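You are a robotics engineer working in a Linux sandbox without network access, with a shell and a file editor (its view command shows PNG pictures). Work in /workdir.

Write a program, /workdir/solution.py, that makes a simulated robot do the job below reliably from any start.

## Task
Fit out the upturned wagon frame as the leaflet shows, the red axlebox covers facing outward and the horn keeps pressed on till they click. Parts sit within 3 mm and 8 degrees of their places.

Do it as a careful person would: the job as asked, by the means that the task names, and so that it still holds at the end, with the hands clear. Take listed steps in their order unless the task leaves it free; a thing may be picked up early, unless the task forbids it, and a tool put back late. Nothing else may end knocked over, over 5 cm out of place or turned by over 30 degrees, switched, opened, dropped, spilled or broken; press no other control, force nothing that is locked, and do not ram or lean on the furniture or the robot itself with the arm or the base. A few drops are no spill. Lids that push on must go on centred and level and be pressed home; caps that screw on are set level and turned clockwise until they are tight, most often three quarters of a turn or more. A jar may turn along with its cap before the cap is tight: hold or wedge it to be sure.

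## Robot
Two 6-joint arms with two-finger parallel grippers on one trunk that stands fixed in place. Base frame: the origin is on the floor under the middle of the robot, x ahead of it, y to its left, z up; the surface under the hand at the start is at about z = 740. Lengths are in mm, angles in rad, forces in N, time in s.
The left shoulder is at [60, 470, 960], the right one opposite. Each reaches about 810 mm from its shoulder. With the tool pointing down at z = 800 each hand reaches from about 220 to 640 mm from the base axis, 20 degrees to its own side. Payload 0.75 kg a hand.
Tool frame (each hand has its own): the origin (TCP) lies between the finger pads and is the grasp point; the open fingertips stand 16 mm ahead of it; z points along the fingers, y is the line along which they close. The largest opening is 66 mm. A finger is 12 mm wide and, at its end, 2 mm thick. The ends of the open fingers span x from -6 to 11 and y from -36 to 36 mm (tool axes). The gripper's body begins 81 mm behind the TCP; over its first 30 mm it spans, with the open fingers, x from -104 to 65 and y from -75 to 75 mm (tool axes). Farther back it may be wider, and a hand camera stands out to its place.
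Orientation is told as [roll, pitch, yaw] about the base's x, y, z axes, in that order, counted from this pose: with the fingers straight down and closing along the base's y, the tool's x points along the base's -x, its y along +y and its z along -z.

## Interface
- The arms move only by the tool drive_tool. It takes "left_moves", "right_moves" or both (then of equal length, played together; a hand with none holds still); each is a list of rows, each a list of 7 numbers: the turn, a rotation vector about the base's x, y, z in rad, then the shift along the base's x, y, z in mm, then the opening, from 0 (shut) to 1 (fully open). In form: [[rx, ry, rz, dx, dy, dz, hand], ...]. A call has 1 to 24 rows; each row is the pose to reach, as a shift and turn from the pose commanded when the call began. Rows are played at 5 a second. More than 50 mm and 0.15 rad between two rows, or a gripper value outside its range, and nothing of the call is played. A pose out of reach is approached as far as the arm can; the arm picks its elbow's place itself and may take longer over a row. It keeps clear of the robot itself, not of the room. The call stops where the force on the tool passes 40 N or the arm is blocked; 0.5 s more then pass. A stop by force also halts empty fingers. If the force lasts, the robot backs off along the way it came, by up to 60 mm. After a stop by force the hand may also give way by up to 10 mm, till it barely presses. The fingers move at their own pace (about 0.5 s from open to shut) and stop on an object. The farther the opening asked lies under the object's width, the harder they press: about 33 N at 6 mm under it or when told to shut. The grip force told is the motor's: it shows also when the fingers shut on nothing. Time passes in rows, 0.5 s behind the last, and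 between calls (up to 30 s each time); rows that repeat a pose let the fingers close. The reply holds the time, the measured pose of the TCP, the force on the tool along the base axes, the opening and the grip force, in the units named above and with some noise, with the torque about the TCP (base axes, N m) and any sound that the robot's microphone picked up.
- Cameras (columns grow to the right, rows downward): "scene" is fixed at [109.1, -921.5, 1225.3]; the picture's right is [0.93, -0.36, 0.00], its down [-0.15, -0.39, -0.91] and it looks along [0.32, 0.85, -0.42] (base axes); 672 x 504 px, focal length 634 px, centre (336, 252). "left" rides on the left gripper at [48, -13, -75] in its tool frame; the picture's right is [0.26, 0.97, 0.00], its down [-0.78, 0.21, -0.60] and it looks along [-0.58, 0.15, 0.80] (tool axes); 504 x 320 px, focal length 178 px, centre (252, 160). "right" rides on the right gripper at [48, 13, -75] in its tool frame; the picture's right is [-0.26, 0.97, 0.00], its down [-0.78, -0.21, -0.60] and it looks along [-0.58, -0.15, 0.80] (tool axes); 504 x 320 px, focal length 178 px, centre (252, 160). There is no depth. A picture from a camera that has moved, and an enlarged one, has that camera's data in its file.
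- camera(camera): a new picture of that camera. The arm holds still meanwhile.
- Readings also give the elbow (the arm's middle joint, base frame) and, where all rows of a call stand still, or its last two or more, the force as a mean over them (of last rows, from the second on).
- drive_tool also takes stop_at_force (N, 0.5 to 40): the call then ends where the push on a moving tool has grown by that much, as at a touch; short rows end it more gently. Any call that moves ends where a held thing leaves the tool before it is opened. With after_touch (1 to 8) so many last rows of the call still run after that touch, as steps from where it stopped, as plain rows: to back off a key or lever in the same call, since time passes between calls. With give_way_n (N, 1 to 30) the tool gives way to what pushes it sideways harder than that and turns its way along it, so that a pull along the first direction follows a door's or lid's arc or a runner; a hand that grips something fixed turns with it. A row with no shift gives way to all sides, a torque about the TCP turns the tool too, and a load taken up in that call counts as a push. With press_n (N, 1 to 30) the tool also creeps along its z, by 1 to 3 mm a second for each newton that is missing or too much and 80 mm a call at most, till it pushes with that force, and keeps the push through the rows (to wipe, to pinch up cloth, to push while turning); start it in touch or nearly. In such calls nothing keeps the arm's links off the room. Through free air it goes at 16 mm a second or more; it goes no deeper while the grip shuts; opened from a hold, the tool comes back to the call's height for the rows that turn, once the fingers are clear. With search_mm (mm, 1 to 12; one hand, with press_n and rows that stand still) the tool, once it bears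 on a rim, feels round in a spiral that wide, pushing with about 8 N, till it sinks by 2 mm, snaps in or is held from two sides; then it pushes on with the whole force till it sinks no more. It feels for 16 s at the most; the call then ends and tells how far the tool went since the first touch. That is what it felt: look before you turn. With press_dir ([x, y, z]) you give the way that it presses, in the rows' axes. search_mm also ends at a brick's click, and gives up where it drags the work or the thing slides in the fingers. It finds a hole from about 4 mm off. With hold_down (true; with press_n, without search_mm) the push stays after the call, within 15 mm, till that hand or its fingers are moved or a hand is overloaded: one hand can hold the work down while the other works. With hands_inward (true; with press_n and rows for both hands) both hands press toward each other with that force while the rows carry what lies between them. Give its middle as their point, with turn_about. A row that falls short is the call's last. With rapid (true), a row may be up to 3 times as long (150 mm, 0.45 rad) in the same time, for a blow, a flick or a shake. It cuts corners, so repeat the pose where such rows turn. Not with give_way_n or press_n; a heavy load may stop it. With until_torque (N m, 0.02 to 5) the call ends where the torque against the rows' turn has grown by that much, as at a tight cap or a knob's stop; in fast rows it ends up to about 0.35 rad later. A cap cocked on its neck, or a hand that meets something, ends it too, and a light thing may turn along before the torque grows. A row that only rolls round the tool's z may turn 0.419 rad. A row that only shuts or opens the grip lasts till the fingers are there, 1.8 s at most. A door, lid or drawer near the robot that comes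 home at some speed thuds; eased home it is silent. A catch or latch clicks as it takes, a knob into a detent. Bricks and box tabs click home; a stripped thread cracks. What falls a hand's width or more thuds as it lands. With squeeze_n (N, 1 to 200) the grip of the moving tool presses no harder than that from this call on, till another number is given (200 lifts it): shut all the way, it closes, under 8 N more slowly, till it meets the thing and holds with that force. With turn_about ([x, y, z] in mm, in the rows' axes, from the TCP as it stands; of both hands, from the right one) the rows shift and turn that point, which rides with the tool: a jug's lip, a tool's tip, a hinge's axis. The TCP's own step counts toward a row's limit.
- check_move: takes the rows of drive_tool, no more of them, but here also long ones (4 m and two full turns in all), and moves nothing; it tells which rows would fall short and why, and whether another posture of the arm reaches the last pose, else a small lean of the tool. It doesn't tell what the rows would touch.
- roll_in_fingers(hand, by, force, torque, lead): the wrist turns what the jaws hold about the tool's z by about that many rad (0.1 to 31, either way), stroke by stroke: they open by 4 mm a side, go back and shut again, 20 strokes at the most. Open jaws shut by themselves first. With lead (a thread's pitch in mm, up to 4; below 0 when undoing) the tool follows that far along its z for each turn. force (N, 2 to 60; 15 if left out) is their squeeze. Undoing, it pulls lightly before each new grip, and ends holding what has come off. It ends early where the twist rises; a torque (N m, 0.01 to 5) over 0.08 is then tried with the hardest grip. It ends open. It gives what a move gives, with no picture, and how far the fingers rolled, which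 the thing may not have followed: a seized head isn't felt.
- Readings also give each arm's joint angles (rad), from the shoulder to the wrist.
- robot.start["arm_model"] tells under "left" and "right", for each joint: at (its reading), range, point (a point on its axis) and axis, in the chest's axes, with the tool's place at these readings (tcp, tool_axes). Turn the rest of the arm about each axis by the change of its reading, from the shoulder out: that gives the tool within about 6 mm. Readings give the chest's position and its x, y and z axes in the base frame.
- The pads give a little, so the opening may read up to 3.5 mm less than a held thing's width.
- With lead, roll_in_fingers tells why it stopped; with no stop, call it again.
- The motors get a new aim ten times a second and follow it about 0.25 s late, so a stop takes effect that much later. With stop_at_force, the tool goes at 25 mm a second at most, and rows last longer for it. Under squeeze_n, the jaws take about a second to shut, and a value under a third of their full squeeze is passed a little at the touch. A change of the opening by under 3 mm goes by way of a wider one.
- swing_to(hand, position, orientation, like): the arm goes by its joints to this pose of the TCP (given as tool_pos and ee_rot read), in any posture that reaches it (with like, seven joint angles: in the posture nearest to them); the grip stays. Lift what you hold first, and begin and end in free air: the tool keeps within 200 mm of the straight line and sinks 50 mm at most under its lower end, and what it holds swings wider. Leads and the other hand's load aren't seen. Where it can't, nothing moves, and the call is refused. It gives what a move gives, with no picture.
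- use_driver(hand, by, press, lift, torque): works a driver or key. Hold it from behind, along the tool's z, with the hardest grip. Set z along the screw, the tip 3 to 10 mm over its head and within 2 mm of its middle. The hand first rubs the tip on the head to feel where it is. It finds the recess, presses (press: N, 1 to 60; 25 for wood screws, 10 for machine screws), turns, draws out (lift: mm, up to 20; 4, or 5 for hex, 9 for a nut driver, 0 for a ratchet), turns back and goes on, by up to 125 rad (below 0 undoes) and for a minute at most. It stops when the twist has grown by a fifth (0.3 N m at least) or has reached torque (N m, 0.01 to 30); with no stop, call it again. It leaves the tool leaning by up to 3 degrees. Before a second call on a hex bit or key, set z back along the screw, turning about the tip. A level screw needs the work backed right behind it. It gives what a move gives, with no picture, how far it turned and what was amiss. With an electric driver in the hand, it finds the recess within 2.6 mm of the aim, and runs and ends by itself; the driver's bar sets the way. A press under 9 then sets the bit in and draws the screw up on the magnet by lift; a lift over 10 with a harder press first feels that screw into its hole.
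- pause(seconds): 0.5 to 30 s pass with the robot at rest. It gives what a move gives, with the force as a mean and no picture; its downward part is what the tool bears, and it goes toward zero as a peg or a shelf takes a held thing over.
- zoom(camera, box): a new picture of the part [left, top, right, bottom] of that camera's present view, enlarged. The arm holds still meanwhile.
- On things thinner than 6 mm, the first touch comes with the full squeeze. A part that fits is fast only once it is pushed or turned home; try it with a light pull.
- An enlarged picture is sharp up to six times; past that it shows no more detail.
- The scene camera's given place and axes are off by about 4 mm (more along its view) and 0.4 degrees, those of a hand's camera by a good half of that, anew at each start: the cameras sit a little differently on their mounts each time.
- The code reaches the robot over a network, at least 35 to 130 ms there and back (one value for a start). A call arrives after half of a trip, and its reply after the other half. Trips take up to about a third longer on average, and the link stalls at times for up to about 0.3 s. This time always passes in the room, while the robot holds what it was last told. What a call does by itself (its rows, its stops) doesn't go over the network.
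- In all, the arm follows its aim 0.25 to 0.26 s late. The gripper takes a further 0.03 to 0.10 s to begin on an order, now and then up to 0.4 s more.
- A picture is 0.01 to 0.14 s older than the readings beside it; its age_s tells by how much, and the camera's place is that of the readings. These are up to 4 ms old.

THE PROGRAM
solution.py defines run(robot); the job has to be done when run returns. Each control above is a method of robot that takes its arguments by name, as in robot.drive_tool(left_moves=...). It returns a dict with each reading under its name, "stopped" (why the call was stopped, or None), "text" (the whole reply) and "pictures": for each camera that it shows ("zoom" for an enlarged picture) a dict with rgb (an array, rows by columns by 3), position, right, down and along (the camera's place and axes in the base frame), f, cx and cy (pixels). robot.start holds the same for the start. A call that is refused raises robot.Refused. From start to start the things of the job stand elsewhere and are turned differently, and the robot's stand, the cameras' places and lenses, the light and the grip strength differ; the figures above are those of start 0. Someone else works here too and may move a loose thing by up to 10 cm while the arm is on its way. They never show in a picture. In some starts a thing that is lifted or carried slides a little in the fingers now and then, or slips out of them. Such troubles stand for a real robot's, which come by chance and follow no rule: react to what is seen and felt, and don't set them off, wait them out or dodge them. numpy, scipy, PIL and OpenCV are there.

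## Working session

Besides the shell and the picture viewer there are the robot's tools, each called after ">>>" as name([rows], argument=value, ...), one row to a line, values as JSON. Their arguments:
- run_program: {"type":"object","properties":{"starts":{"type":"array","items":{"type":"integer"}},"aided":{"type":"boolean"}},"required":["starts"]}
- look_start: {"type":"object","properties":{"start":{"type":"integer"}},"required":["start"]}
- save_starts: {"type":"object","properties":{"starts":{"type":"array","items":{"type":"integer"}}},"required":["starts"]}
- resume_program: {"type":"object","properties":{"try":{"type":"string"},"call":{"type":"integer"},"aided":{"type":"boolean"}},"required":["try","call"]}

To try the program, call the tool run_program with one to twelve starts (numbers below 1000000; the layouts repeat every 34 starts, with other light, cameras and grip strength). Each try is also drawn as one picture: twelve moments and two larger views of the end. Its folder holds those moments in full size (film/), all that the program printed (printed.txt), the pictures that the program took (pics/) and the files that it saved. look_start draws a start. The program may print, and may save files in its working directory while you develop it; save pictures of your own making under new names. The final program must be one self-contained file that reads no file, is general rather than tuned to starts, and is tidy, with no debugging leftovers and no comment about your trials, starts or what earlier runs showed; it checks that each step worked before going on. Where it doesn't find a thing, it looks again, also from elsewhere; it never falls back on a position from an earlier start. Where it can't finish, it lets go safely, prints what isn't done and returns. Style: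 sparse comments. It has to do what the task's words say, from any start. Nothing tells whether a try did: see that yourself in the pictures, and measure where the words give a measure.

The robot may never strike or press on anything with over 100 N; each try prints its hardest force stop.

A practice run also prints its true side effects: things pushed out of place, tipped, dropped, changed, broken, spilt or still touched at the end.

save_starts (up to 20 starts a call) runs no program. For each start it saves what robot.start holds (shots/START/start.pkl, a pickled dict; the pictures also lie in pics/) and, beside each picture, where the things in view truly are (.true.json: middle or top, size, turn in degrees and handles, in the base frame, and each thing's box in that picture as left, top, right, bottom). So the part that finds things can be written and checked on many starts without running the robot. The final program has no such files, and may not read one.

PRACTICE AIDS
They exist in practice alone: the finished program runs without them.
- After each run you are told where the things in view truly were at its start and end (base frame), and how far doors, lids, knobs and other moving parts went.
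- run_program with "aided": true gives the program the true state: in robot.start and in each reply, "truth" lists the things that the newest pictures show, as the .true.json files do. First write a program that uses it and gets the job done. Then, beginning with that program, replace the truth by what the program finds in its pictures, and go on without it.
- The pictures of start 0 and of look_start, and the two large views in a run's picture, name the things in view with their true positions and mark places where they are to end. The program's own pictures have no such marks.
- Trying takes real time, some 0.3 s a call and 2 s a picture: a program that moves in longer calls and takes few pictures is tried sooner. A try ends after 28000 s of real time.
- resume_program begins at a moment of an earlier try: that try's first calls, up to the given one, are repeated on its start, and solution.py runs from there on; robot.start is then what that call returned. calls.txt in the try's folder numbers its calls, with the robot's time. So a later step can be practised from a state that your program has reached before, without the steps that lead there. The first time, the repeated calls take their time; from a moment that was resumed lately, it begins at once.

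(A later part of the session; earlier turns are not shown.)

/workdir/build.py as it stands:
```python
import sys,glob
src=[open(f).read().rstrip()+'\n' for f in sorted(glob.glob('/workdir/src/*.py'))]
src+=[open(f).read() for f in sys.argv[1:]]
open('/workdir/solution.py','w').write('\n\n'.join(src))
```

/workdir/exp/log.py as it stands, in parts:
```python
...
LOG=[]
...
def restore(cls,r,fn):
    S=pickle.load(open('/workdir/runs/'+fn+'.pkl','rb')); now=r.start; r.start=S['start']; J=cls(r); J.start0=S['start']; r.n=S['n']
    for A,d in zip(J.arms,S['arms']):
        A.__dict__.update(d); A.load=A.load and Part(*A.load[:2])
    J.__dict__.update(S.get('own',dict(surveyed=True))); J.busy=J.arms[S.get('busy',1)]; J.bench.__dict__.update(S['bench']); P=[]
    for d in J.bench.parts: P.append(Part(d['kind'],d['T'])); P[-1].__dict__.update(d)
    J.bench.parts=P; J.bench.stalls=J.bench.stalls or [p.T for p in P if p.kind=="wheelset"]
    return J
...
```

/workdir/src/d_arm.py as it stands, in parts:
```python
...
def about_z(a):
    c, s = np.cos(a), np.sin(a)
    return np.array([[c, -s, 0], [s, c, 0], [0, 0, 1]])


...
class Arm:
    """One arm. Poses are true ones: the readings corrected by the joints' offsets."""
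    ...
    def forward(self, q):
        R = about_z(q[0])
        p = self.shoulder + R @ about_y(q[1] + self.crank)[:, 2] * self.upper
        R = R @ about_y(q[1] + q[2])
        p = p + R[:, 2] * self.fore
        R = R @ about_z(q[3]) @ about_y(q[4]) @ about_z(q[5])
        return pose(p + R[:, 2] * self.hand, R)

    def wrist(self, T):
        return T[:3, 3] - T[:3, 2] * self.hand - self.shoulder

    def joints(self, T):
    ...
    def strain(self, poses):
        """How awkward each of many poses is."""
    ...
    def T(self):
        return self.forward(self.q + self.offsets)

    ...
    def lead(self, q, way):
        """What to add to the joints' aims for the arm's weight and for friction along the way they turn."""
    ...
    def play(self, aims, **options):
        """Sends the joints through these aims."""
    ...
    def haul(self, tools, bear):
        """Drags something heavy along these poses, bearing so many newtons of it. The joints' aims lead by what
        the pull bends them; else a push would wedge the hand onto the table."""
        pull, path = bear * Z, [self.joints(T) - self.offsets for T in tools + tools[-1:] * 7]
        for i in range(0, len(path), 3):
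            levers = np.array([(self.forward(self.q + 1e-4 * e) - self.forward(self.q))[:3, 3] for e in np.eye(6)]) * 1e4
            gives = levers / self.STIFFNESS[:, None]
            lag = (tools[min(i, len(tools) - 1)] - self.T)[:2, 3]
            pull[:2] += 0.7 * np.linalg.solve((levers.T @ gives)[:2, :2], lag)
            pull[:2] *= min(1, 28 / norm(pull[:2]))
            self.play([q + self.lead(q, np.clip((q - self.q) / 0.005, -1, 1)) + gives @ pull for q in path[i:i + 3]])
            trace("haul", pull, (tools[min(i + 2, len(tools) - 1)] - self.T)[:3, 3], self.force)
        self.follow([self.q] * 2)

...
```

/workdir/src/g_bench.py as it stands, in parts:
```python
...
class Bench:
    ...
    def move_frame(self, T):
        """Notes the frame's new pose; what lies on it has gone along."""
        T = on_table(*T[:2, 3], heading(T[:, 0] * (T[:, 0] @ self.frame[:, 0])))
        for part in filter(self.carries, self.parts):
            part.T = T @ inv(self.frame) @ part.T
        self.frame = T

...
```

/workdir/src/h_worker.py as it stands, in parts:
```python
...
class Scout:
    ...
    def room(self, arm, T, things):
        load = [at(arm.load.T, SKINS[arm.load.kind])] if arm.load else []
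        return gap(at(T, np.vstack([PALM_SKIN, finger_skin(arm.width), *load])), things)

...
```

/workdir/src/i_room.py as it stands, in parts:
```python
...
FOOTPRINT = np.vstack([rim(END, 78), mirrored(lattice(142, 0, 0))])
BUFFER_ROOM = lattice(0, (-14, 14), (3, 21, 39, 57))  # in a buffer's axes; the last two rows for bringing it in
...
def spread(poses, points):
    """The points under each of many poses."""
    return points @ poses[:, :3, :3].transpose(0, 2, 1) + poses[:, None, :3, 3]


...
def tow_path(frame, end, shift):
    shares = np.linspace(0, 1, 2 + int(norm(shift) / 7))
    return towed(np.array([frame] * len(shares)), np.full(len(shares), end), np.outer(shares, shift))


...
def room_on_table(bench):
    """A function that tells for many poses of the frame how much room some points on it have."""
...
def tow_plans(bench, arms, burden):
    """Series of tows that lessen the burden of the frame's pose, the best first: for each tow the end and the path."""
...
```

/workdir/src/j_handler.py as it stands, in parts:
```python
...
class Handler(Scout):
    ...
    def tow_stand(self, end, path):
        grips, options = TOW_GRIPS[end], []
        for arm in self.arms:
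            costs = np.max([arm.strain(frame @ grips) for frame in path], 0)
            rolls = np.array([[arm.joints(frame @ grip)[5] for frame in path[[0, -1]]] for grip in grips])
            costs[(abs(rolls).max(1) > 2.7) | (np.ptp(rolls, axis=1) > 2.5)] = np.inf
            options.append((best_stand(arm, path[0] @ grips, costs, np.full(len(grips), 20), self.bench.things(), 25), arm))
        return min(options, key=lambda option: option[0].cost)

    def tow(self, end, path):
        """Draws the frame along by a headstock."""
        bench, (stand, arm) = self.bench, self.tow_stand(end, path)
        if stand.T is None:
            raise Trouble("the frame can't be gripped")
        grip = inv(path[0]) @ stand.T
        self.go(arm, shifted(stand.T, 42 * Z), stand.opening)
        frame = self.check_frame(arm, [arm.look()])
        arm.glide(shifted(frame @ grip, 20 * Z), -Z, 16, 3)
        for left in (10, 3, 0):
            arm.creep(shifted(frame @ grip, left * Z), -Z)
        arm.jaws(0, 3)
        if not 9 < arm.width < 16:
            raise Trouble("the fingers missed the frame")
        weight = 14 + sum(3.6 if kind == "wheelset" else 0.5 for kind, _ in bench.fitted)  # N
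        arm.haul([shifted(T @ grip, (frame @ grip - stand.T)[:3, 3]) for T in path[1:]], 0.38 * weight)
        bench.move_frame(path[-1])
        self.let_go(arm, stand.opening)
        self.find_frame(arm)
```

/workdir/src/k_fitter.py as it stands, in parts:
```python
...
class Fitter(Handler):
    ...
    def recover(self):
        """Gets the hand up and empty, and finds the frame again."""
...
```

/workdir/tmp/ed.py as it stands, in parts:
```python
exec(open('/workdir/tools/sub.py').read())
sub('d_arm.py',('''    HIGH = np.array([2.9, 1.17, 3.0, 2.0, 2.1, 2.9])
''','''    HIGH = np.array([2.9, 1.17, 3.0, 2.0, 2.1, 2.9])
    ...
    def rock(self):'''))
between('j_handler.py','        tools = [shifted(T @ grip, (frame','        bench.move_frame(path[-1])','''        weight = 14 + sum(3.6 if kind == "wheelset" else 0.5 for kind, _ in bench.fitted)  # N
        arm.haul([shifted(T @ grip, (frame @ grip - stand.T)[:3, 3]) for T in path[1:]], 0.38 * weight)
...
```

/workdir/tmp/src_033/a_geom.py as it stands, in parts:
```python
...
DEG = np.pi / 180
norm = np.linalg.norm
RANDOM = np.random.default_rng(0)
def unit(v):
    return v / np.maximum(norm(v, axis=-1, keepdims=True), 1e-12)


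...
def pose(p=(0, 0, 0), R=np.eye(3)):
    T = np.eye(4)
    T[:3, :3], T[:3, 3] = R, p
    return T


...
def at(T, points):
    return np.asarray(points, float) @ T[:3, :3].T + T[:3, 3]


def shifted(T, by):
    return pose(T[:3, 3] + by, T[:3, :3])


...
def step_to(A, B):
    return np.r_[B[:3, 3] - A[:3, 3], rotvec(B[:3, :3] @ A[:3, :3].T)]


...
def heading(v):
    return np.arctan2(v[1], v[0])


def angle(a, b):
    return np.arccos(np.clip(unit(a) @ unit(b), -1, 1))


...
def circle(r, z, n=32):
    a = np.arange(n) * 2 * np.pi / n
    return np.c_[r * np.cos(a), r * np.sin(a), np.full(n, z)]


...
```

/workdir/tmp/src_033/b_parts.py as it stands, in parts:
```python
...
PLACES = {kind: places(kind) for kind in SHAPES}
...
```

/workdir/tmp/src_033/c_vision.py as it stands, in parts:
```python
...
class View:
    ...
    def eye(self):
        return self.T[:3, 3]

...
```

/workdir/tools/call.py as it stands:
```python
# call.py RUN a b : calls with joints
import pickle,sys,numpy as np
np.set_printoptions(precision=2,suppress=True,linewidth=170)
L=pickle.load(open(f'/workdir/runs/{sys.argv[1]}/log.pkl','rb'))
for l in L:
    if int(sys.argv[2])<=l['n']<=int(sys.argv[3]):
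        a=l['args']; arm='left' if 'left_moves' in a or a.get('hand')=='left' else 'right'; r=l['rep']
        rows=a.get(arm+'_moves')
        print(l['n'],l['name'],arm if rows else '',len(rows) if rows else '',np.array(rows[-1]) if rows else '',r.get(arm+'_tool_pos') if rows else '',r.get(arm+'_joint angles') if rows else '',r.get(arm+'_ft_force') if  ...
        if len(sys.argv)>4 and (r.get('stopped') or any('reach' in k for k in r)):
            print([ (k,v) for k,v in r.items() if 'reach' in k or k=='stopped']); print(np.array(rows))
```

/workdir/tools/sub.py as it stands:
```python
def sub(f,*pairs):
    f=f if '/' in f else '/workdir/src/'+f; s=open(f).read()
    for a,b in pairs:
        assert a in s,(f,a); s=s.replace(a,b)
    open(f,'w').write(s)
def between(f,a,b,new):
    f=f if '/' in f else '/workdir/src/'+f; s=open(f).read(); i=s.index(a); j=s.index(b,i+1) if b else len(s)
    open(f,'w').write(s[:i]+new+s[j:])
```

```bash
cd /workdir && grep -E "haul|find frame" runs/036_start23/trace.txt | cut -d' ' -f1,4- 
```

```text
1795 [0.2 -2.6 10.9] [5.8 -0.7 0.2] [-13.6 13.7 -5.9]
1796 [2.4 -5.5 10.9] [3.2 5.3 -1.1] [-13.6 14.9 -7.0]
1797 [3.6 -6.2 10.9] [1.8 6.9 -2.3] [-14.2 14.4 -8.0]
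1798 [4.3 -6.3 10.9] [0.6 8.1 -2.4] [-13.7 14.5 -8.4]
1799 [4.6 -6.0 10.9] [0.4 8.4 -3.1] [-14.3 15.6 -8.1]
1800 [4.8 -5.6 10.9] [1.6 7.5 -3.9] [-14.7 15.1 -8.3]
1801 [5.3 -5.6 10.9] [0.2 8.0 -4.3] [-14.3 16.3 -8.7]
1802 [5.4 -5.3 10.9] [0.4 7.8 -5.0] [-12.5 12.3 -7.9]
1803 [4.8 -2.5 10.9] [-2.0 4.2 -3.2] [-5.7 2.3 -8.1]
1804 [4.0 -0.9 10.9] [-2.1 2.7 -2.3] [-2.5 -2.0 -10.7]
1809 frame 0.68 660 [4.2 3.9 0.4] [-0.0 0.1 3.1]
1821 [-0.7 2.3 10.9] [-3.9 -2.1 0.9] [13.4 -19.3 -21.9]
1822 [-2.3 4.2 10.9] [-1.3 -3.3 0.7] [13.1 -17.9 -22.1]
1823 [-3.0 5.4 10.9] [-0.2 -4.0 0.5] [13.0 -17.4 -19.0]
1824 [-3.3 6.3 10.9] [0.3 -4.8 0.2] [11.5 -15.8 -19.6]
1825 [-3.3 6.9 10.9] [0.6 -5.5 0.4] [10.4 -13.2 -19.7]
1826 [-3.2 7.3 10.9] [1.1 -5.9 0.3] [11.7 -15.2 -19.6]
1827 [-2.9 7.5 10.9] [1.0 -5.1 -0.2] [10.8 -15.1 -20.0]
1828 [-2.6 8.0 10.9] [1.3 -5.6 -0.0] [11.4 -15.4 -18.3]
1829 [-2.1 6.2 10.9] [1.2 -5.5 -0.5] [0.4 -2.7 -9.0]
1830 [-1.6 4.4 10.9] [1.2 -5.5 -0.2] [-1.8 -0.6 -7.9]
1835 frame 0.71 619 [-1.8 5.2 -0.0] [-0.0 0.1 0.0]
1839 frame 0.72 652 [-0.2 0.3 0.1] [-0.0 0.1 0.0]
1843 frame 0.71 648 [-0.1 -0.1 -0.0] [-0.0 0.1 -0.0]
1857 [0.2 -2.5 10.9] [6.6 -0.0 0.9] [-13.9 13.8 -5.0]
1858 [2.6 -5.2 10.9] [3.6 5.3 -1.5] [-13.3 13.7 -7.8]
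1859 [4.0 -5.9 10.9] [0.8 7.6 -3.0] [-14.2 13.5 -7.6]
1860 [4.4 -5.8 10.9] [1.0 7.8 -3.0] [-13.6 14.6 -7.7]
1861 [4.8 -5.6 10.9] [0.6 7.9 -3.1] [-14.3 15.7 -8.2]
1862 [5.0 -5.3 10.9] [0.5 8.3 -4.0] [-14.4 14.2 -8.4]
1863 [5.2 -4.9 10.9] [-0.2 7.4 -4.5] [-14.6 15.7 -8.9]
1864 [5.3 -4.8 10.9] [0.0 8.2 -4.9] [-14.8 16.9 -9.3]
1865 [4.6 -1.9 10.9] [-2.2 3.7 -2.9] [-7.1 4.0 -10.2]
1866 [3.7 -0.4 10.9] [-2.3 3.1 -2.8] [-0.6 -4.2 -9.0]
1871 frame 0.71 666 [4.3 3.2 0.4] [-0.0 0.1 3.4]
1875 frame 0.73 700 [-0.4 0.3 0.3] [-0.0 0.1 0.1]
```

```bash
cd /workdir && python - <<'EOF'
exec(open('/workdir/tools/sub.py').read())
sub('d_arm.py',("tools[min(i, len(tools) - 1)]","tools[np.clip(i - 1, 0, len(tools) - 1)]"))
EOF
cat > exp/e19.py <<'EOF'
def main(r):
    J=restore(Fitter,r,'034_start23/S1782'); B=J.bench; room=room_on_table(B); n=0
    body = np.vstack([FOOTPRINT] + [at(T, BUFFER_ROOM[BUFFER_ROOM[:, 2] < 30]) for T in PLACES['buffer']])
    for _ in range(3000):
        end=int(RANDOM.choice((1,-1))); sh=RANDOM.choice(circle(1,0,36))*RANDOM.uniform(60,170)
        path=tow_path(B.frame,end,sh)
        if room(path,body).min()<10: continue
        st,A=J.tow_stand(end,path)
        if st.cost>6 or st.cost<1: continue
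        rad=(st.T[:3,3]-A.shoulder)*[1,1,0]
        try: J.tow(end,path)
        except Trouble as e: print(e); J.recover()
        print(r.n,A.name,'len %.0f reach %.0f radial %.0f askew %.0f'%(norm(sh),norm(rad),angle(rad,sh)/DEG,angle(path[0][:3,0]*end,sh)/DEG),step_to(path[-1],B.frame)[:2],'%.1f'%(step_to(path[-1],B.frame)[5]/DEG))
        n+=1
        if n==10: break
EOF
python build.py exp/log.py exp/e19.py
```

```text
(no output)
```

>>> resume_program(try="034_start23", call=1782, aided=true)

```text
start 23: the program ran to its end; ended at 2221 s after 0 calls; force stops 0; side effects: none; picture: runs/037_start23/film.png
truly, at the start (base frame, mm): wagon frame middle [502.0, 102.0, 774.0], turned -89.0 degrees; axle spring middle [519.0, -131.0, 759.0], turned 85.0 degrees; axlebox middle [297.0, -159.0, 750.0], turned -26.0 degrees; buffer middle [341.0, 466.0, 762.0], turned 7.0 degrees; axle spring middle [435.0, -89.0, 749.0], turned 51.0 degrees; axlebox middle [393.0, -317.0, 760.0], turned -116.0 degrees; buffer middle [353.0, 371.0, 762.0], turned 7.0 degrees; axle spring middle [364.0, 60.0, 749.0], turned -58.0 degrees; axlebox middle [565.0, -85.0, 750.0], turned 160.0 degrees; buffer middle [397.0, 487.0, 762.0], turned -173.0 degrees; axle spring middle [433.0, -300.0, 759.0], turned 148.0 degrees; axlebox middle [367.0, 15.0, 750.0], turned 43.0 degrees; buffer middle [409.0, 393.0, 762.0], turned -173.0 degrees; wheelset middle [523.0, 496.0, 781.0], turned -83.0 degrees; wheelset middle [536.0, 397.0, 781.0], turned -83.0 degrees; brake cylinder middle [390.0, -71.0, 757.0], turned 154.0 degrees
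truly, at the end (base frame, mm): wagon frame middle [388.0, 134.0, 774.0], turned -50.0 degrees; axlebox middle [379.0, 41.0, 790.0], turned -50.0 degrees; buffer middle [267.0, 209.0, 759.0], turned 61.0 degrees; axlebox middle [397.0, 227.0, 790.0], turned 129.0 degrees; buffer middle [335.0, 266.0, 759.0], turned -160.0 degrees; axlebox middle [481.0, 128.0, 790.0], turned 130.0 degrees; buffer middle [441.0, 3.0, 759.0], turned -160.0 degrees; axlebox middle [295.0, 141.0, 790.0], turned -50.0 degrees; buffer middle [508.0, 60.0, 759.0], turned 61.0 degrees; wheelset middle [346.0, 185.0, 792.0], turned 130.0 degrees; wheelset middle [431.0, 85.0, 792.0], turned -50.0 degrees; brake cylinder middle [388.0, 135.0, 767.0], turned 114.0 degrees; horn keep middle [480.0, 127.0, 807.0], turned 130.0 degrees; horn keep middle [580.0, -328.0, 756.0], turned -57.0 degrees; horn keep middle [379.0, 42.0, 807.0], turned 130.0 degrees; horn keep middle [362.0, -377.0, 746.0], turned -108.0 degrees
cpu 1 rss 124
```

```bash
cd /workdir; grep -E "haul" runs/037_start23/trace.txt | cut -d' ' -f1,4- | sed 's/\.[0-9]//g' | awk '{printf "%s | ", $0; if(NR%3==0) print ""}'
```

```text
grep: runs/037_start23/trace.txt: No such file or directory
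```

```bash
cd /workdir && cat > exp/e19.py <<'EOF'
def main(r):
    J=restore(Fitter,r,'034_start23/S1782'); B=J.bench; goal=B.frame@pose(R=about_z(np.pi))
    for _ in range(11):
        burden=lambda F:norm(spread(F-goal,FOOTPRINT),axis=2).max(1)/4
        tows = next((tows for tows in tow_plans(B,J.arms,burden) if J.tow_stand(*tows[0])[0].cost < 15), None)
        if not tows: break
        end,path=tows[0]; st,A=J.tow_stand(end,path); sh=at(path[-1]-path[0],end*119*X)
        rad=(st.T[:3,3]-A.shoulder)*[1,1,0]
        try: J.tow(end,path)
        except Trouble as e: print(e); J.recover()
        print(r.n,len(tows),A.name,'len %.0f reach %.0f radial %.0f askew %.0f'%(norm(sh),norm(rad),angle(rad,sh)/DEG,angle(path[0][:3,0]*end,sh)/DEG),step_to(path[-1],B.frame)[:2],'%.1f'%(step_to(path[-1],B.frame)[5]/DEG))
EOF
python build.py exp/log.py exp/e19.py
```

```text
(no output)
```

>>> resume_program(try="034_start23", call=1782, aided=true)

```text
start 23: the program ran to its end; ended at 2573 s after 230 calls; force stops 9, the hardest at 40 N; side effects: none; picture: runs/038_start23/film.png
truly, at the start (base frame, mm): wagon frame middle [502.0, 102.0, 774.0], turned -89.0 degrees; axle spring middle [519.0, -131.0, 759.0], turned 85.0 degrees; axlebox middle [297.0, -159.0, 750.0], turned -26.0 degrees; buffer middle [341.0, 466.0, 762.0], turned 7.0 degrees; axle spring middle [435.0, -89.0, 749.0], turned 51.0 degrees; axlebox middle [393.0, -317.0, 760.0], turned -116.0 degrees; buffer middle [353.0, 371.0, 762.0], turned 7.0 degrees; axle spring middle [364.0, 60.0, 749.0], turned -58.0 degrees; axlebox middle [565.0, -85.0, 750.0], turned 160.0 degrees; buffer middle [397.0, 487.0, 762.0], turned -173.0 degrees; axle spring middle [433.0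, -300.0, 759.0], turned 148.0 degrees; axlebox middle [367.0, 15.0, 750.0], turned 43.0 degrees; buffer middle [409.0, 393.0, 762.0], turned -173.0 degrees; wheelset middle [523.0, 496.0, 781.0], turned -83.0 degrees; wheelset middle [536.0, 397.0, 781.0], turned -83.0 degrees; brake cylinder middle [390.0, -71.0, 757.0], turned 154.0 degrees
truly, at the end (base frame, mm): wagon frame middle [491.0, 65.0, 774.0], turned -99.0 degrees; axlebox middle [415.0, 11.0, 790.0], turned -99.0 degrees; buffer middle [469.0, 205.0, 759.0], turned 12.0 degrees; axlebox middle [567.0, 118.0, 790.0], turned 80.0 degrees; buffer middle [556.0, 191.0, 759.0], turned 151.0 degrees; buffer middle [427.0, -62.0, 759.0], turned 151.0 degrees; axlebox middle [435.0, 140.0, 790.0], turned -99.0 degrees; buffer middle [514.0, -75.0, 759.0], turned 12.0 degrees; wheelset middle [502.0, 129.0, 792.0], turned 81.0 degrees; wheelset middle [482.0, 1.0, 792.0], turned -98.0 degrees; brake cylinder middle [492.0, 65.0, 767.0], turned 65.0 degrees; horn keep middle [547.0, -10.0, 807.0], turned 81.0 degrees; horn keep middle [580.0, -328.0, 756.0], turned -57.0 degrees; horn keep middle [416.0, 11.0, 807.0], turned 81.0 degrees; horn keep middle [362.0, -377.0, 746.0], turned -108.0 degrees; axlebox board middle [480.0, -225.0, 748.0], turned -90.0 degrees
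1810 6 left len 178 reach 354 radial 62 askew 114 [-2.67 -0.85] -0.9
1833 6 left len 88 reach 482 radial 49 askew 165 [-0.6  0.5] -1.3
right arm: stopped in row 4 (right hand): the force on the tool passed its limit at 40 N (the readings are from after the stop); the commanded pose is now the measured one
1853 4 right len 181 reach 616 radial 130 askew 92 [109.39   6.64] 34.8
right arm: stopped in row 4 (right hand): the force on the tool passed its limit at 40 N (the readings are from after the stop); the commanded pose is now the measured one
1872 3 right len 192 reach 612 radial 113 askew 108 [101.75 -42.55] 39.6
right arm: stopped in row 4 (right hand): the force on the tool passed its limit at 40 N (the readings are from after the stop); the commanded pose is now the measured one
1892 4 right len 165 reach 607 radial 112 askew 107 [ 85.22 -38.61] 34.3
right arm: stopped in row 3 (right hand): the force on the tool passed its limit at 40 N (the readings are from after the stop); the commanded pose is now the measured one
1912 4 right len 175 reach 605 radial 113 askew 106 [ 93.73 -37.94] 36.3
right arm: stopped in row 4 (right hand): the force on the tool passed its limit at 40 N (the readings are from after the stop); the commanded pose is now the measured one
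1931 3 right len 178 reach 608 radial 111 askew 109 [ 91.62 -45.34] 37.2
right arm: stopped in row 4 (right hand): the force on the tool passed its limit at 40 N (the readings are from after the stop); the commanded pose is now the measured one
1951 4 right len 177 reach 604 radial 115 askew 104 [ 97.07 -31.52] 36.5
right arm: stopped in row 4 (right hand): the force on the tool passed its limit at 40 N (the readings are from after the stop); the commanded pose is now the measured one
1970 5 right len 172 reach 606 radial 132 askew 87 [106.9   12.75] 33.2
right arm: stopped in row 4 (right hand): the force on the tool passed its limit at 40 N (the readings are from after the stop); the commanded pose is now the measured one
1991 4 right len 165 reach 600 radial 115 askew 103 [ 90.01 -29.46] 34.0
right arm: stopped in row 4 (right hand): the force on the tool passed its limit at 40 N (the readings are from after the stop); the commanded pose is now the measured one
2012 4 right len 72 reach 598 radial 126 askew 92 [38.22 -5.26] 14.2
cpu 28 rss 217
```

```bash
cd /workdir; grep -E "haul" runs/038_start23/trace.txt | cut -d' ' -f1,4- | sed 's/\.[0-9]//g' | awk '{printf "%s | ", $0; if(NR%3==0) print ""}'
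```

```text
1795 [2 0 10] [1 -2 0] [-13 8 -7] | 1796 [2 -0 10] [0 -2 0] [-14 11 -6] | 1797 [2 -0 10] [-0 -1 -0] [-14 8 -7] | 
1798 [2 -1 10] [-0 0 -0] [-14 8 -8] | 1799 [2 -0 10] [-0 2 -1] [-14 7 -8] | 1800 [2 -0 10] [-0 -0 -1] [-11 4 -7] | 
1801 [1 -0 10] [-0 -0 -1] [-14 7 -9] | 1802 [1 -0 10] [-0 -0 -1] [-16 7 -7] | 1803 [1 -0 10] [-0 0 -1] [-11 3 -8] | 
1804 [1 -0 10] [-0 0 -1] [-3 1 -10] | 1805 [1 -0 10] [-0 0 -1] [-4 1 -10] | 1822 [1 -1 10] [-8 -13 -3] [-13 14 -8] | 
1823 [-0 -4 10] [-3 -4 -1] [-13 14 -8] | 1824 [-1 -5 10] [-5 -9 -2] [-12 15 -8] | 1825 [-2 -6 10] [0 3 -2] [-12 15 -8] | 
1826 [-2 -6 10] [-1 -0 -2] [-15 18 -8] | 1827 [-3 -6 10] [-1 -1 -1] [5 5 -10] | 1828 [-3 -6 10] [-1 -1 -1] [0 8 -12] | 
```

```bash
cd /workdir && python tools/call.py 038_start23 1842 1849 v; python tools/call.py 038_start23 1863 1868 v; python tools/call.py 034_start23 1523 1530
```

```text
1842 drive_tool right 1 [ 0.   -0.   -0.    0.1  -0.06 -1.07  0.52] [506.4, -41.3, 795.2] [0.897, 0.97, 0.0, 0.977, -0.517, 0.963, 1.134] [2.5, 3.6, 2.4] 34.0 
1843 drive_tool right 3 [ 0.   -0.   -0.    0.02  0.02 -9.87  0.52] [506.7, -41.1, 788.0] [0.897, 0.983, 0.0, 0.979, -0.522, 0.948, 1.145] [-1.3, -0.6, 3.9] 34.0 
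1844 drive_tool right 3 [-0.    0.   -0.   -0.06 -0.07 -9.68  0.52] [506.3, -41.9, 777.0] [0.895, 1.002, 0.0, 0.981, -0.529, 0.934, 1.157] [-3.1, -3.2, 3.6] 34.0 
1845 drive_tool right 1 [-0.    0.   -0.   -0.02 -0.02 -1.7   0.52] [506.7, -41.4, 776.1] [0.895, 1.004, 0.0, 0.981, -0.531, 0.93, 1.159] [0.2, 2.2, 3.2] 34.0 
1846 drive_tool right 3 [0. 0. 0. 0. 0. 0. 0.] [506.5, -40.0, 776.2] [0.897, 1.004, 0.0, 0.981, -0.531, 0.925, 1.161] [-3.7, -3.3, 6.4] 11.7 
1847 drive_tool right 4 [  0.06  -0.06  -0.05 -16.19  14.33  41.11   0.  ] [502.2, -40.9, 776.3] [0.908, 0.99, 0.0, 1.016, -0.565, 0.913, 1.21] [-8.5, -10.2, 2.8] 11.7 
[('stopped', 'stopped in row 4 (right hand): the force on the tool passed its limit at 40 N (the readings are from after the stop); the commanded pose is now the measured one')]
[[  0.03  -0.03   0.    -0.58   7.5   21.08   0.  ]
 [  0.05  -0.06   0.    -1.75  14.5   42.28   0.  ]
 [  0.06  -0.06  -0.02  -8.9   14.66  41.73   0.  ]
 [  0.06  -0.06  -0.05 -16.19  14.33  41.11   0.  ]]
1848 pause        
1849 swing_to        
1863 drive_tool right 3 [ 0.   -0.   -0.    0.06  0.06 -9.04  0.52] [506.2, -44.2, 777.9] [0.857, 1.051, 0.0, 0.831, -0.337, 1.08, 1.005] [0.2, 1.6, 3.7] 33.8 
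1864 drive_tool right 2 [ 0.    0.    0.   -0.04 -0.05 -4.06  0.52] [505.9, -44.4, 772.9] [0.857, 1.059, 0.0, 0.831, -0.339, 1.073, 1.007] [-1.8, -1.4, 3.1] 33.8 
1865 drive_tool right 3 [0. 0. 0. 0. 0. 0. 0.] [506.2, -43.6, 772.6] [0.859, 1.059, 0.0, 0.834, -0.346, 1.066, 1.012] [3.7, 5.1, 5.6] 11.7 
1866 drive_tool right 4 [  0.06  -0.06  -0.06 -14.83  20.37  44.     0.  ] [504.8, -43.6, 772.8] [0.866, 1.049, 0.0, 0.86, -0.368, 1.051, 1.04] [-8.1, -9.1, -0.5] 11.7 
[('stopped', 'stopped in row 4 (right hand): the force on the tool passed its limit at 40 N (the readings are from after the stop); the commanded pose is now the measured one')]
[[  0.03  -0.03  -0.    -0.46   8.58  22.27   0.  ]
 [  0.06  -0.06  -0.01  -1.59  16.61  44.7    0.  ]
 [  0.06  -0.06  -0.03  -8.06  18.55  44.41   0.  ]
 [  0.06  -0.06  -0.06 -14.83  20.37  44.     0.  ]]
1867 pause        
1868 swing_to        
1523 drive_tool right 3 [-0.    0.   -0.   -0.04 -0.09 -9.11  0.52] [341.9, 15.8, 775.9] [1.222, 0.981, 0.0, 1.028, -0.557, 1.196, 1.768] [-1.8, -2.9, 2.9] 34.0 
1524 drive_tool right 1 [-0.    0.   -0.   -0.01 -0.02 -1.25  0.52] [341.8, 16.1, 774.9] [1.222, 0.983, 0.0, 1.028, -0.557, 1.194, 1.768] [-0.9, -1.5, 3.3] 34.0 
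1525 drive_tool right 3 [0. 0. 0. 0. 0. 0. 0.] [342.0, 16.7, 774.5] [1.222, 0.984, 0.0, 1.028, -0.56, 1.19, 1.77] [-0.6, 1.2, 3.6] 11.7 
1526 drive_tool right 24 [ -0.03  -0.01   0.6  158.59 -32.36   6.15   0.  ] [471.6, 4.7, 774.2] [0.953, 0.976, 0.0, 1.038, -0.447, 0.785, 0.934] [-18.8, -12.5, 4.1] 12.9 
1527 drive_tool right 7 [ -0.02  -0.     0.14  45.67 -13.13   0.05   0.  ] [507.7, 5.4, 773.8] [0.883, 1.038, 0.0, 0.913, -0.319, 0.771, 0.623] [-21.8, -11.3, 4.6] 13.1 
1528 drive_tool right 5 [  0.   0.  -0.  12. -12.   0.   0.] [508.2, 5.2, 773.7] [0.878, 1.038, 0.0, 0.909, -0.3, 0.771, 0.588] [-18.2, -2.4, 7.3] 13.6 
1529 drive_tool right 5 [  0.  -0.  -0.  12. -12.   0.   0.] [511.8, 4.6, 773.7] [0.867, 1.042, 0.0, 0.902, -0.274, 0.763, 0.539] [-22.8, -6.2, 4.3] 13.8 
1530 drive_tool right 5 [  0.  -0.  -0.  12. -12.   0.   0.] [516.1, 3.9, 773.2] [0.857, 1.051, 0.0, 0.888, -0.255, 0.761, 0.536] [6.4, 7.2, -0.6] 13.3 
```

```bash
cd /workdir && cat >> exp/e19.py <<'EOF'
_haul=Arm.haul
class Done(Exception): pass
def haul(self,tools,bear):
    if self.name=='left': return _haul(self,tools,bear)
    T0=self.T; q0=self.q.copy(); R=about_z(heading(self.wrist(T0)))
    levers = np.array([(self.forward(self.q + 1e-4 * e) - self.forward(self.q))[:3, 3] for e in np.eye(6)]) * 1e4
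    gives = levers / self.STIFFNESS[:, None]
    def show(*a):
        T=self.forward(self.q); Jm=np.array([step_to(T,self.forward(self.q+1e-5*e))/1e-5 for e in np.eye(6)])
        tau=-Jm@np.r_[self.force,1000*np.array(self.reply['right_ft_torque'])]/1000
        print(*a,((self.T-T0)[:3,3]@R).round(1),(self.force@R).round(),((self.aim-self.q)*1000).round().astype(int),tau.round(1))
    for U in (0,2,4,6,8,10,12,4):
        self.play([q0+self.lead(q0,0)+gives@(U*Z)]*3); show(U)
    for U,d in ((4,-Y),(4,Y),(4,-X),(4,X),(8,-Y),(8,Y),(8,-X)):
        T1=self.T
        for s in (14,28):
            q=self.joints(shifted(T1,R@d*s))-self.offsets
            self.play([q+self.lead(q,0)+gives@(U*Z)]*2); show(U,d*s)
    raise Done
Arm.haul=haul
_main=main
def main(r):
    try: _main(r)
    except Done: pass
EOF
sed -i 's/except Trouble as e: print(e); J.recover()/except Trouble as e: print(e); return/' exp/e19.py; python build.py exp/log.py exp/e19.py
```

```text
(no output)
```

>>> resume_program(try="034_start23", call=1782, aided=true)

```text
start 23: the program ran to its end; ended at 2280 s after 41 calls; force stops 1, the hardest at 40 N; side effects: wg base is still touched; picture: runs/039_start23/film.png
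truly, at the start (base frame, mm): wagon frame middle [502.0, 102.0, 774.0], turned -89.0 degrees; axle spring middle [519.0, -131.0, 759.0], turned 85.0 degrees; axlebox middle [297.0, -159.0, 750.0], turned -26.0 degrees; buffer middle [341.0, 466.0, 762.0], turned 7.0 degrees; axle spring middle [435.0, -89.0, 749.0], turned 51.0 degrees; axlebox middle [393.0, -317.0, 760.0], turned -116.0 degrees; buffer middle [353.0, 371.0, 762.0], turned 7.0 degrees; axle spring middle [364.0, 60.0, 749.0], turned -58.0 degrees; axlebox middle [565.0, -85.0, 750.0], turned 160.0 degrees; buffer middle [397.0, 487.0, 762.0], turned -173.0 degrees; axle spring middle [433.0, -300.0, 759.0], turned 148.0 degrees; axlebox middle [367.0, 15.0, 750.0], turned 43.0 degrees; buffer middle [409.0, 393.0, 762.0], turned -173.0 degrees; wheelset middle [523.0, 496.0, 781.0], turned -83.0 degrees; wheelset middle [536.0, 397.0, 781.0], turned -83.0 degrees; brake cylinder middle [390.0, -71.0, 757.0], turned 154.0 degrees
truly, at the end (base frame, mm): wagon frame middle [486.0, 155.0, 774.0], turned -88.0 degrees; axlebox middle [421.0, 88.0, 790.0], turned -88.0 degrees; buffer middle [439.0, 289.0, 759.0], turned 22.0 degrees; axlebox middle [552.0, 221.0, 790.0], turned 90.0 degrees; buffer middle [527.0, 291.0, 759.0], turned 161.0 degrees; axlebox middle [555.0, 92.0, 790.0], turned 92.0 degrees; buffer middle [446.0, 19.0, 759.0], turned 161.0 degrees; axlebox middle [418.0, 218.0, 790.0], turned -88.0 degrees; buffer middle [534.0, 21.0, 759.0], turned 22.0 degrees; wheelset middle [485.0, 220.0, 792.0], turned 91.0 degrees; wheelset middle [489.0, 90.0, 792.0], turned -88.0 degrees; brake cylinder middle [487.0, 155.0, 767.0], turned 76.0 degrees; horn keep middle [554.0, 92.0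, 807.0], turned 92.0 degrees; horn keep middle [580.0, -328.0, 756.0], turned -57.0 degrees; horn keep middle [422.0, 88.0, 807.0], turned 92.0 degrees; horn keep middle [362.0, -377.0, 746.0], turned -108.0 degrees
1810 6 left len 178 reach 354 radial 62 askew 114 [-1.71 -0.95] -1.1
left arm: stopped in row 4 (left hand): the force on the tool passed its limit at 40 N (the readings are from after the stop); the commanded pose is now the measured one
cpu 5 rss 179
```

```bash
cd /workdir && python tools/call.py 039_start23 1819 1825 v; python - <<'EOF'
s=open('/workdir/exp/e19.py').read()
i=s.index('_haul=')
open('/workdir/exp/e19.py','w').write('''def main(r):
    J=restore(Fitter,r,'034_start23/S1782'); B=J.bench
    for end,sh in ((1,(165,50)),(1,(10,-85)),(-1,(-60,0))):
        path=tow_path(B.frame,end,np.array([*sh,0.]))
        if end<0: J.arms[0].strain=lambda T:np.full(len(T),np.inf)
        try: J.tow(end,path)
        except Trouble as e: print(e); J.recover()
        print(J.busy.name,sh,B.frame[:2,3],step_to(path[-1],B.frame)[:2],step_to(path[-1],B.frame)[5]/DEG)
'''+s[i:])
EOF
python build.py exp/log.py exp/e19.py
```

```text
1819 drive_tool left 3 [ 0.    0.    0.   -0.27 -0.2  -9.34  0.52] [505.7, 36.9, 782.8] [0.897, 1.019, 0.0, 0.916, -0.485, 0.99, -2.166] [-0.5, 0.9, 3.8] 33.8 
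1820 drive_tool left 2 [-0.    0.    0.   -0.3  -0.1  -7.84  0.52] [505.2, 36.5, 774.9] [0.899, 1.031, 0.0, 0.918, -0.49, 0.977, -2.155] [0.7, -1.1, 3.5] 33.8 
1821 drive_tool left 1 [-0.    0.    0.   -0.04  0.05 -2.92  0.52] [504.7, 36.7, 770.7] [0.899, 1.038, 0.0, 0.916, -0.492, 0.974, -2.154] [-2.7, 2.6, 4.1] 33.8 
1822 drive_tool left 3 [0. 0. 0. 0. 0. 0. 0.] [504.8, 36.4, 770.5] [0.899, 1.04, 0.0, 0.916, -0.494, 0.974, -2.152] [-6.0, 7.8, 4.0] 11.7 
1823 drive_tool left 4 [ -0.04  -0.07  -0.1  -10.88 -17.18  44.16   0.  ] [503.2, 36.6, 770.5] [0.904, 1.018, 0.0, 0.969, -0.524, 0.927, -2.129] [-9.0, 11.7, 0.3] 12.0 
[('stopped', 'stopped in row 4 (left hand): the force on the tool passed its limit at 40 N (the readings are from after the stop); the commanded pose is now the measured one')]
[[ -0.02  -0.04  -0.02   1.77  -7.03  22.51   0.  ]
 [ -0.05  -0.07  -0.04   2.86 -13.5   45.22   0.  ]
 [ -0.05  -0.07  -0.07  -4.   -15.35  44.69   0.  ]
 [ -0.04  -0.07  -0.1  -10.88 -17.18  44.16   0.  ]]
```

>>> resume_program(try="034_start23", call=1782, aided=true)

```text
start 23: the program ran to its end; ended at 2335 s after 86 calls; force stops 0; side effects: wg base is still touched; picture: runs/040_start23/film.png
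truly, at the start (base frame, mm): wagon frame middle [502.0, 102.0, 774.0], turned -89.0 degrees; axle spring middle [519.0, -131.0, 759.0], turned 85.0 degrees; axlebox middle [297.0, -159.0, 750.0], turned -26.0 degrees; buffer middle [341.0, 466.0, 762.0], turned 7.0 degrees; axle spring middle [435.0, -89.0, 749.0], turned 51.0 degrees; axlebox middle [393.0, -317.0, 760.0], turned -116.0 degrees; buffer middle [353.0, 371.0, 762.0], turned 7.0 degrees; axle spring middle [364.0, 60.0, 749.0], turned -58.0 degrees; axlebox middle [565.0, -85.0, 750.0], turned 160.0 degrees; buffer middle [397.0, 487.0, 762.0], turned -173.0 degrees; axle spring middle [433.0, -300.0, 759.0], turned 148.0 degrees; axlebox middle [367.0, 15.0, 750.0], turned 43.0 degrees; buffer middle [409.0, 393.0, 762.0], turned -173.0 degrees; wheelset middle [523.0, 496.0, 781.0], turned -83.0 degrees; wheelset middle [536.0, 397.0, 781.0], turned -83.0 degrees; brake cylinder middle [390.0, -71.0, 757.0], turned 154.0 degrees
truly, at the end (base frame, mm): wagon frame middle [480.0, 58.0, 774.0], turned -93.0 degrees; axlebox middle [410.0, -4.0, 790.0], turned -93.0 degrees; buffer middle [443.0, 195.0, 759.0], turned 18.0 degrees; axlebox middle [550.0, 119.0, 790.0], turned 86.0 degrees; buffer middle [530.0, 191.0, 759.0], turned 157.0 degrees; buffer middle [429.0, -75.0, 759.0], turned 157.0 degrees; axlebox middle [416.0, 126.0, 790.0], turned -93.0 degrees; buffer middle [517.0, -79.0, 759.0], turned 18.0 degrees; wheelset middle [484.0, 123.0, 792.0], turned 87.0 degrees; wheelset middle [477.0, -7.0, 792.0], turned -92.0 degrees; brake cylinder middle [480.0, 58.0, 767.0], turned 71.0 degrees; horn keep middle [543.0, -10.0, 807.0], turned 87.0 degrees; horn keep middle [580.0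, -328.0, 756.0], turned -57.0 degrees; horn keep middle [411.0, -4.0, 807.0], turned 87.0 degrees; axlebox board middle [480.0, -225.0, 748.0], turned -90.0 degrees; wagon leaflet middle [766.0, 24.0, 873.0], turned -89.0 degrees
left (165, 50) [486.71 153.25] [-2.27 -1.02] -1.123733985355811
left (10, -85) [493.07  67.32] [-0.76 -0.82] -0.9298425041586457
0 [-0.1  0.1  0.1] [-9. -0. -2.] [  0 -23  -7  -1  -1   1] [ 0.5 -2.5 -2.9 -0.2 -1.2  0.1]
2 [-0.1  0.1  0.1] [ 8. -0. -4.] [  0 -30 -10  -6  -4   1] [-0.2 -1.3  0.7 -0.2  1.   0. ]
4 [-0.1  0.1  0.1] [ 2.  1. -5.] [  0 -35 -13 -12  -6   1] [-0.4 -3.  -1.2 -0.4  0.1 -0. ]
6 [-0.1  0.2  0.1] [ 0. -0. -9.] [  0 -40 -19 -16  -5   0] [ 0.  -5.2 -2.6 -0.8 -0.  -0.1]
8 [-0.1  0.2  0.2] [-14.  -1. -12.] [ -1 -46 -21 -20  -9   1] [ 1.5 -9.4 -7.8 -1.2 -2.7 -0. ]
10 [0.2 0.2 1. ] [ -6.   0. -12.] [ -1 -53 -20 -26 -15   3] [ 0.3 -8.8 -6.  -1.  -1.7 -0. ]
12 [ 2.3 -0.4  2. ] [  8.   1. -14.] [ -2 -59 -22 -20  -9   5] [-1.  -7.7 -2.8 -1.1  0.5 -0.1]
4 [ 1.1 -0.3  0.2] [-4. -0. -9.] [  0 -36 -13  -8   1   4] [ 0.3 -6.  -3.9 -0.5 -0.7  0. ]
4 [ -0. -14.  -0.] [ 1.1 -0.5  0.2] [-3.  4. -6.] [-22 -34 -14 -16 -13 -12] [-1.8 -4.6 -3.2 -1.  -0.9 -0.1]
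4 [ -0. -28.  -0.] [ 1.4 -0.7  0.2] [-5.  7.  0.] [-45 -30 -22 -16 -15 -29] [-3.8 -0.9 -1.6 -1.1 -0.9 -0.2]
4 [ 0. 14.  0.] [ 1.3 -0.3  0.2] [ 5. -3. -9.] [ 23 -36 -11 -12   1  15] [ 1.6 -4.6 -1.4 -0.2  0.6 -0. ]
4 [ 0. 28.  0.] [-0.6  1.3  0.3] [ 1. -5. -8.] [ 41 -35 -16  -5  -1  15] [ 3.  -4.8 -2.3 -0.  -0.1  0. ]
4 [-14.  -0.  -0.] [-8.1  4.5  0.4] [ 30.   2. -12.] [ -4 -47   9 -15   3 -10] [-2.  -2.   5.1 -0.1  4.5 -0.3]
4 [-28.  -0.  -0.] [-21.1   8.8   0.6] [ 28.   3. -13.] [-11 -44   6 -13   9 -39] [-2.3 -2.5  5.  -0.3  4.3 -0.6]
4 [14.  0.  0.] [-13.5   4.8   0.6] [-27.   0.  -3.] [  6 -24 -32 -14 -16  13] [ 1.3 -6.4 -9.2 -1.  -4.9  0.1]
4 [28.  0.  0.] [-0.2 -1.7  0.6] [-30.  -3.  -2.] [ 15 -24 -33  -7 -17  42] [ 2.8 -6.6 -9.5 -0.5 -5.3  0.5]
8 [ -0. -14.  -0.] [-0.1 -1.9  0.8] [-13.   3.  -8.] [-24 -44 -25 -19 -13  -4] [-1.2 -7.1 -6.3 -1.3 -2.2 -0. ]
8 [ -0. -28.  -0.] [ 2.4 -5.2  2.1] [-12.   5. -10.] [-39 -42 -23 -28 -12   5] [-2.4 -8.8 -7.3 -1.7 -2.6  0.1]
8 [ 0. 14.  0.] [ 1.7 -4.7  2.3] [ -2.  -3. -13.] [ 20 -48 -19 -14  -6  10] [ 1.5 -8.2 -4.6 -0.7 -0.4  0. ]
8 [ 0. 28.  0.] [-0.4 -2.4  2.2] [ -6.  -6. -12.] [ 38 -46 -23 -10  -8  12] [ 3.5 -7.9 -5.4 -0.5 -1.4  0. ]
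8 [-14.  -0.  -0.] [-8.2  1.3  1.3] [ 28.   2. -17.] [ -7 -59  -1 -13   1 -29] [-2.2 -5.1  3.2 -0.6  4.4 -0.4]
8 [-28.  -0.  -0.] [-21.2   5.7   1.5] [ 27.   3. -18.] [-15 -59   1 -11   1 -49] [-2.8 -6.   2.7 -0.5  4.  -0.4]
cpu 4 rss 144
```

```bash
cd /workdir && python - <<'EOF'
exec(open('/workdir/tools/sub.py').read())
between('j_handler.py','        weight = 14 +','        bench.move_frame(path[-1])','''        tools = [shifted(T @ grip, (frame @ grip - stand.T)[:3, 3]) for T in path[1:]]
        weight = 14 + sum(3.6 if kind == "wheelset" else 0.5 for kind, _ in bench.fitted)  # N
        outward = unit((tools[-1] - arm.T)[:2, 3]) @ unit(arm.wrist(arm.T)[:2])
        arm.haul(tools, weight * (0.22 + 0.15 * outward) + RANDOM.uniform(-0.5, 0.5) * self.whim)
''')
sub('j_handler.py',("costs = np.max([arm.strain(frame @ grips) for frame in path], 0)","costs = np.max([arm.strain(frame @ grips) for frame in path], 0) + RANDOM.uniform(0, self.whim / 2, len(grips))"))
EOF
cat > exp/e19.py <<'EOF'
def main(r):
    J=restore(Fitter,r,'034_start23/S1782'); B=J.bench; goal=B.frame@pose(R=about_z(np.pi))
    for _ in range(16):
        burden=lambda F:norm(spread(F-goal,FOOTPRINT),axis=2).max(1)/4
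        for _ in range(2):
            tows = next((tows for tows in tow_plans(B,J.arms,burden) if J.tow_stand(*tows[0])[0].cost < 15), None)
            if tows: break
            goal=goal@pose(R=about_z(np.pi))
        if not tows: break
        end,path=tows[0]; st,A=J.tow_stand(end,path); sh=at(path[-1]-path[0],end*119*X)
        rad=(st.T[:3,3]-A.shoulder)*[1,1,0]; n=r.n
        try: J.tow(end,path)
        except Trouble as e: print(str(e)[:80]); J.recover()
        print(r.n,len(tows),A.name,'len %.0f reach %.0f radial %.0f askew %.0f'%(norm(sh),norm(rad),angle(rad,sh)/DEG,angle(path[0][:3,0]*end,sh)/DEG),step_to(path[-1],B.frame)[:2],'%.1f'%(step_to(path[-1],B.frame)[5]/DEG),'F %.0f'%max(norm(l['rep'].get(A.name+'_ft_force',0)) for l in LOG if l['n']>n))
EOF
python build.py exp/log.py exp/e19.py
```

```text
(no output)
```

>>> resume_program(try="034_start23", call=1782, aided=true)

```text
start 23: the program ran to its end; ended at 2864 s after 435 calls; force stops 0; side effects: none; picture: runs/041_start23/film.png
truly, at the start (base frame, mm): wagon frame middle [502.0, 102.0, 774.0], turned -89.0 degrees; axle spring middle [519.0, -131.0, 759.0], turned 85.0 degrees; axlebox middle [297.0, -159.0, 750.0], turned -26.0 degrees; buffer middle [341.0, 466.0, 762.0], turned 7.0 degrees; axle spring middle [435.0, -89.0, 749.0], turned 51.0 degrees; axlebox middle [393.0, -317.0, 760.0], turned -116.0 degrees; buffer middle [353.0, 371.0, 762.0], turned 7.0 degrees; axle spring middle [364.0, 60.0, 749.0], turned -58.0 degrees; axlebox middle [565.0, -85.0, 750.0], turned 160.0 degrees; buffer middle [397.0, 487.0, 762.0], turned -173.0 degrees; axle spring middle [433.0, -300.0, 759.0], turned 148.0 degrees; axlebox middle [367.0, 15.0, 750.0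], turned 43.0 degrees; buffer middle [409.0, 393.0, 762.0], turned -173.0 degrees; wheelset middle [523.0, 496.0, 781.0], turned -83.0 degrees; wheelset middle [536.0, 397.0, 781.0], turned -83.0 degrees; brake cylinder middle [390.0, -71.0, 757.0], turned 154.0 degrees
truly, at the end (base frame, mm): wagon frame middle [416.0, 42.0, 774.0], turned -168.0 degrees; buffer middle [547.0, 115.0, 756.0], turned -36.0 degrees; axlebox middle [493.0, -10.0, 790.0], turned 12.0 degrees; buffer middle [561.0, 28.0, 758.0], turned 72.0 degrees; buffer middle [269.0, 56.0, 757.0], turned 63.0 degrees; axlebox middle [466.0, 121.0, 790.0], turned -168.0 degrees; buffer middle [289.0, -30.0, 758.0], turned -48.0 degrees; wheelset middle [480.0, 55.0, 792.0], turned 12.0 degrees; wheelset middle [352.0, 27.0, 792.0], turned -168.0 degrees; brake cylinder middle [416.0, 42.0, 767.0], turned -4.0 degrees; horn keep middle [366.0, -36.0, 807.0], turned 12.0 degrees; horn keep middle [580.0, -328.0, 756.0], turned -57.0 degrees; horn keep middle [338.0, 93.0, 807.0], turned 12.0 degrees; horn keep middle [362.0, -377.0, 746.0], turned -108.0 degrees; axlebox board middle [480.0, -225.0, 748.0], turned -90.0 degrees; wagon leaflet middle [766.0, 24.0, 873.0], turned -89.0 degrees
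1810 6 left len 178 reach 354 radial 62 askew 114 [-4.28 -2.57] -1.5 F 17
1834 5 left len 97 reach 487 radial 33 askew 149 [-3.28 -3.06] -1.5 F 24
1864 4 right len 193 reach 611 radial 112 askew 102 [ 2.59 -2.54] -3.1 F 34
1893 2 left len 186 reach 521 radial 149 askew 126 [ 6.68 -3.38] -1.4 F 24
1918 1 left len 124 reach 571 radial 81 askew 107 [-0.65 -0.29] -1.0 F 25
1947 5 left len 215 reach 365 radial 44 askew 118 [3.94 6.2 ] 2.2 F 22
left arm: stopped in row 3 (left hand): the arm was blocked; the commanded pose 
1970 4 left len 176 reach 638 radial 129 askew 71 [-28.26 -66.94] -12.1 F 31
1996 3 left len 124 reach 584 radial 171 askew 102 [-0.08 -5.67] 1.2 F 26
2025 2 right len 201 reach 559 radial 76 askew 103 [-7.49  7.5 ] 0.5 F 33
2051 1 left len 135 reach 487 radial 152 askew 73 [3.02 0.75] -0.0 F 25
2081 5 left len 229 reach 367 radial 50 askew 119 [-7.28 -3.28] -2.6 F 19
2103 4 left len 68 reach 552 radial 61 askew 163 [-3.61 -1.33] -1.2 F 23
2133 3 right len 182 reach 601 radial 114 askew 94 [ 2.9  -4.08] -1.9 F 32
2159 3 left len 97 reach 561 radial 34 askew 104 [ 1.83 -0.13] -1.8 F 31
2188 1 left len 214 reach 542 radial 147 askew 106 [ 0.79 -2.64] -1.4 F 23
2217 5 left len 213 reach 370 radial 54 askew 115 [3.39 6.1 ] 1.9 F 19
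cpu 54 rss 218
```

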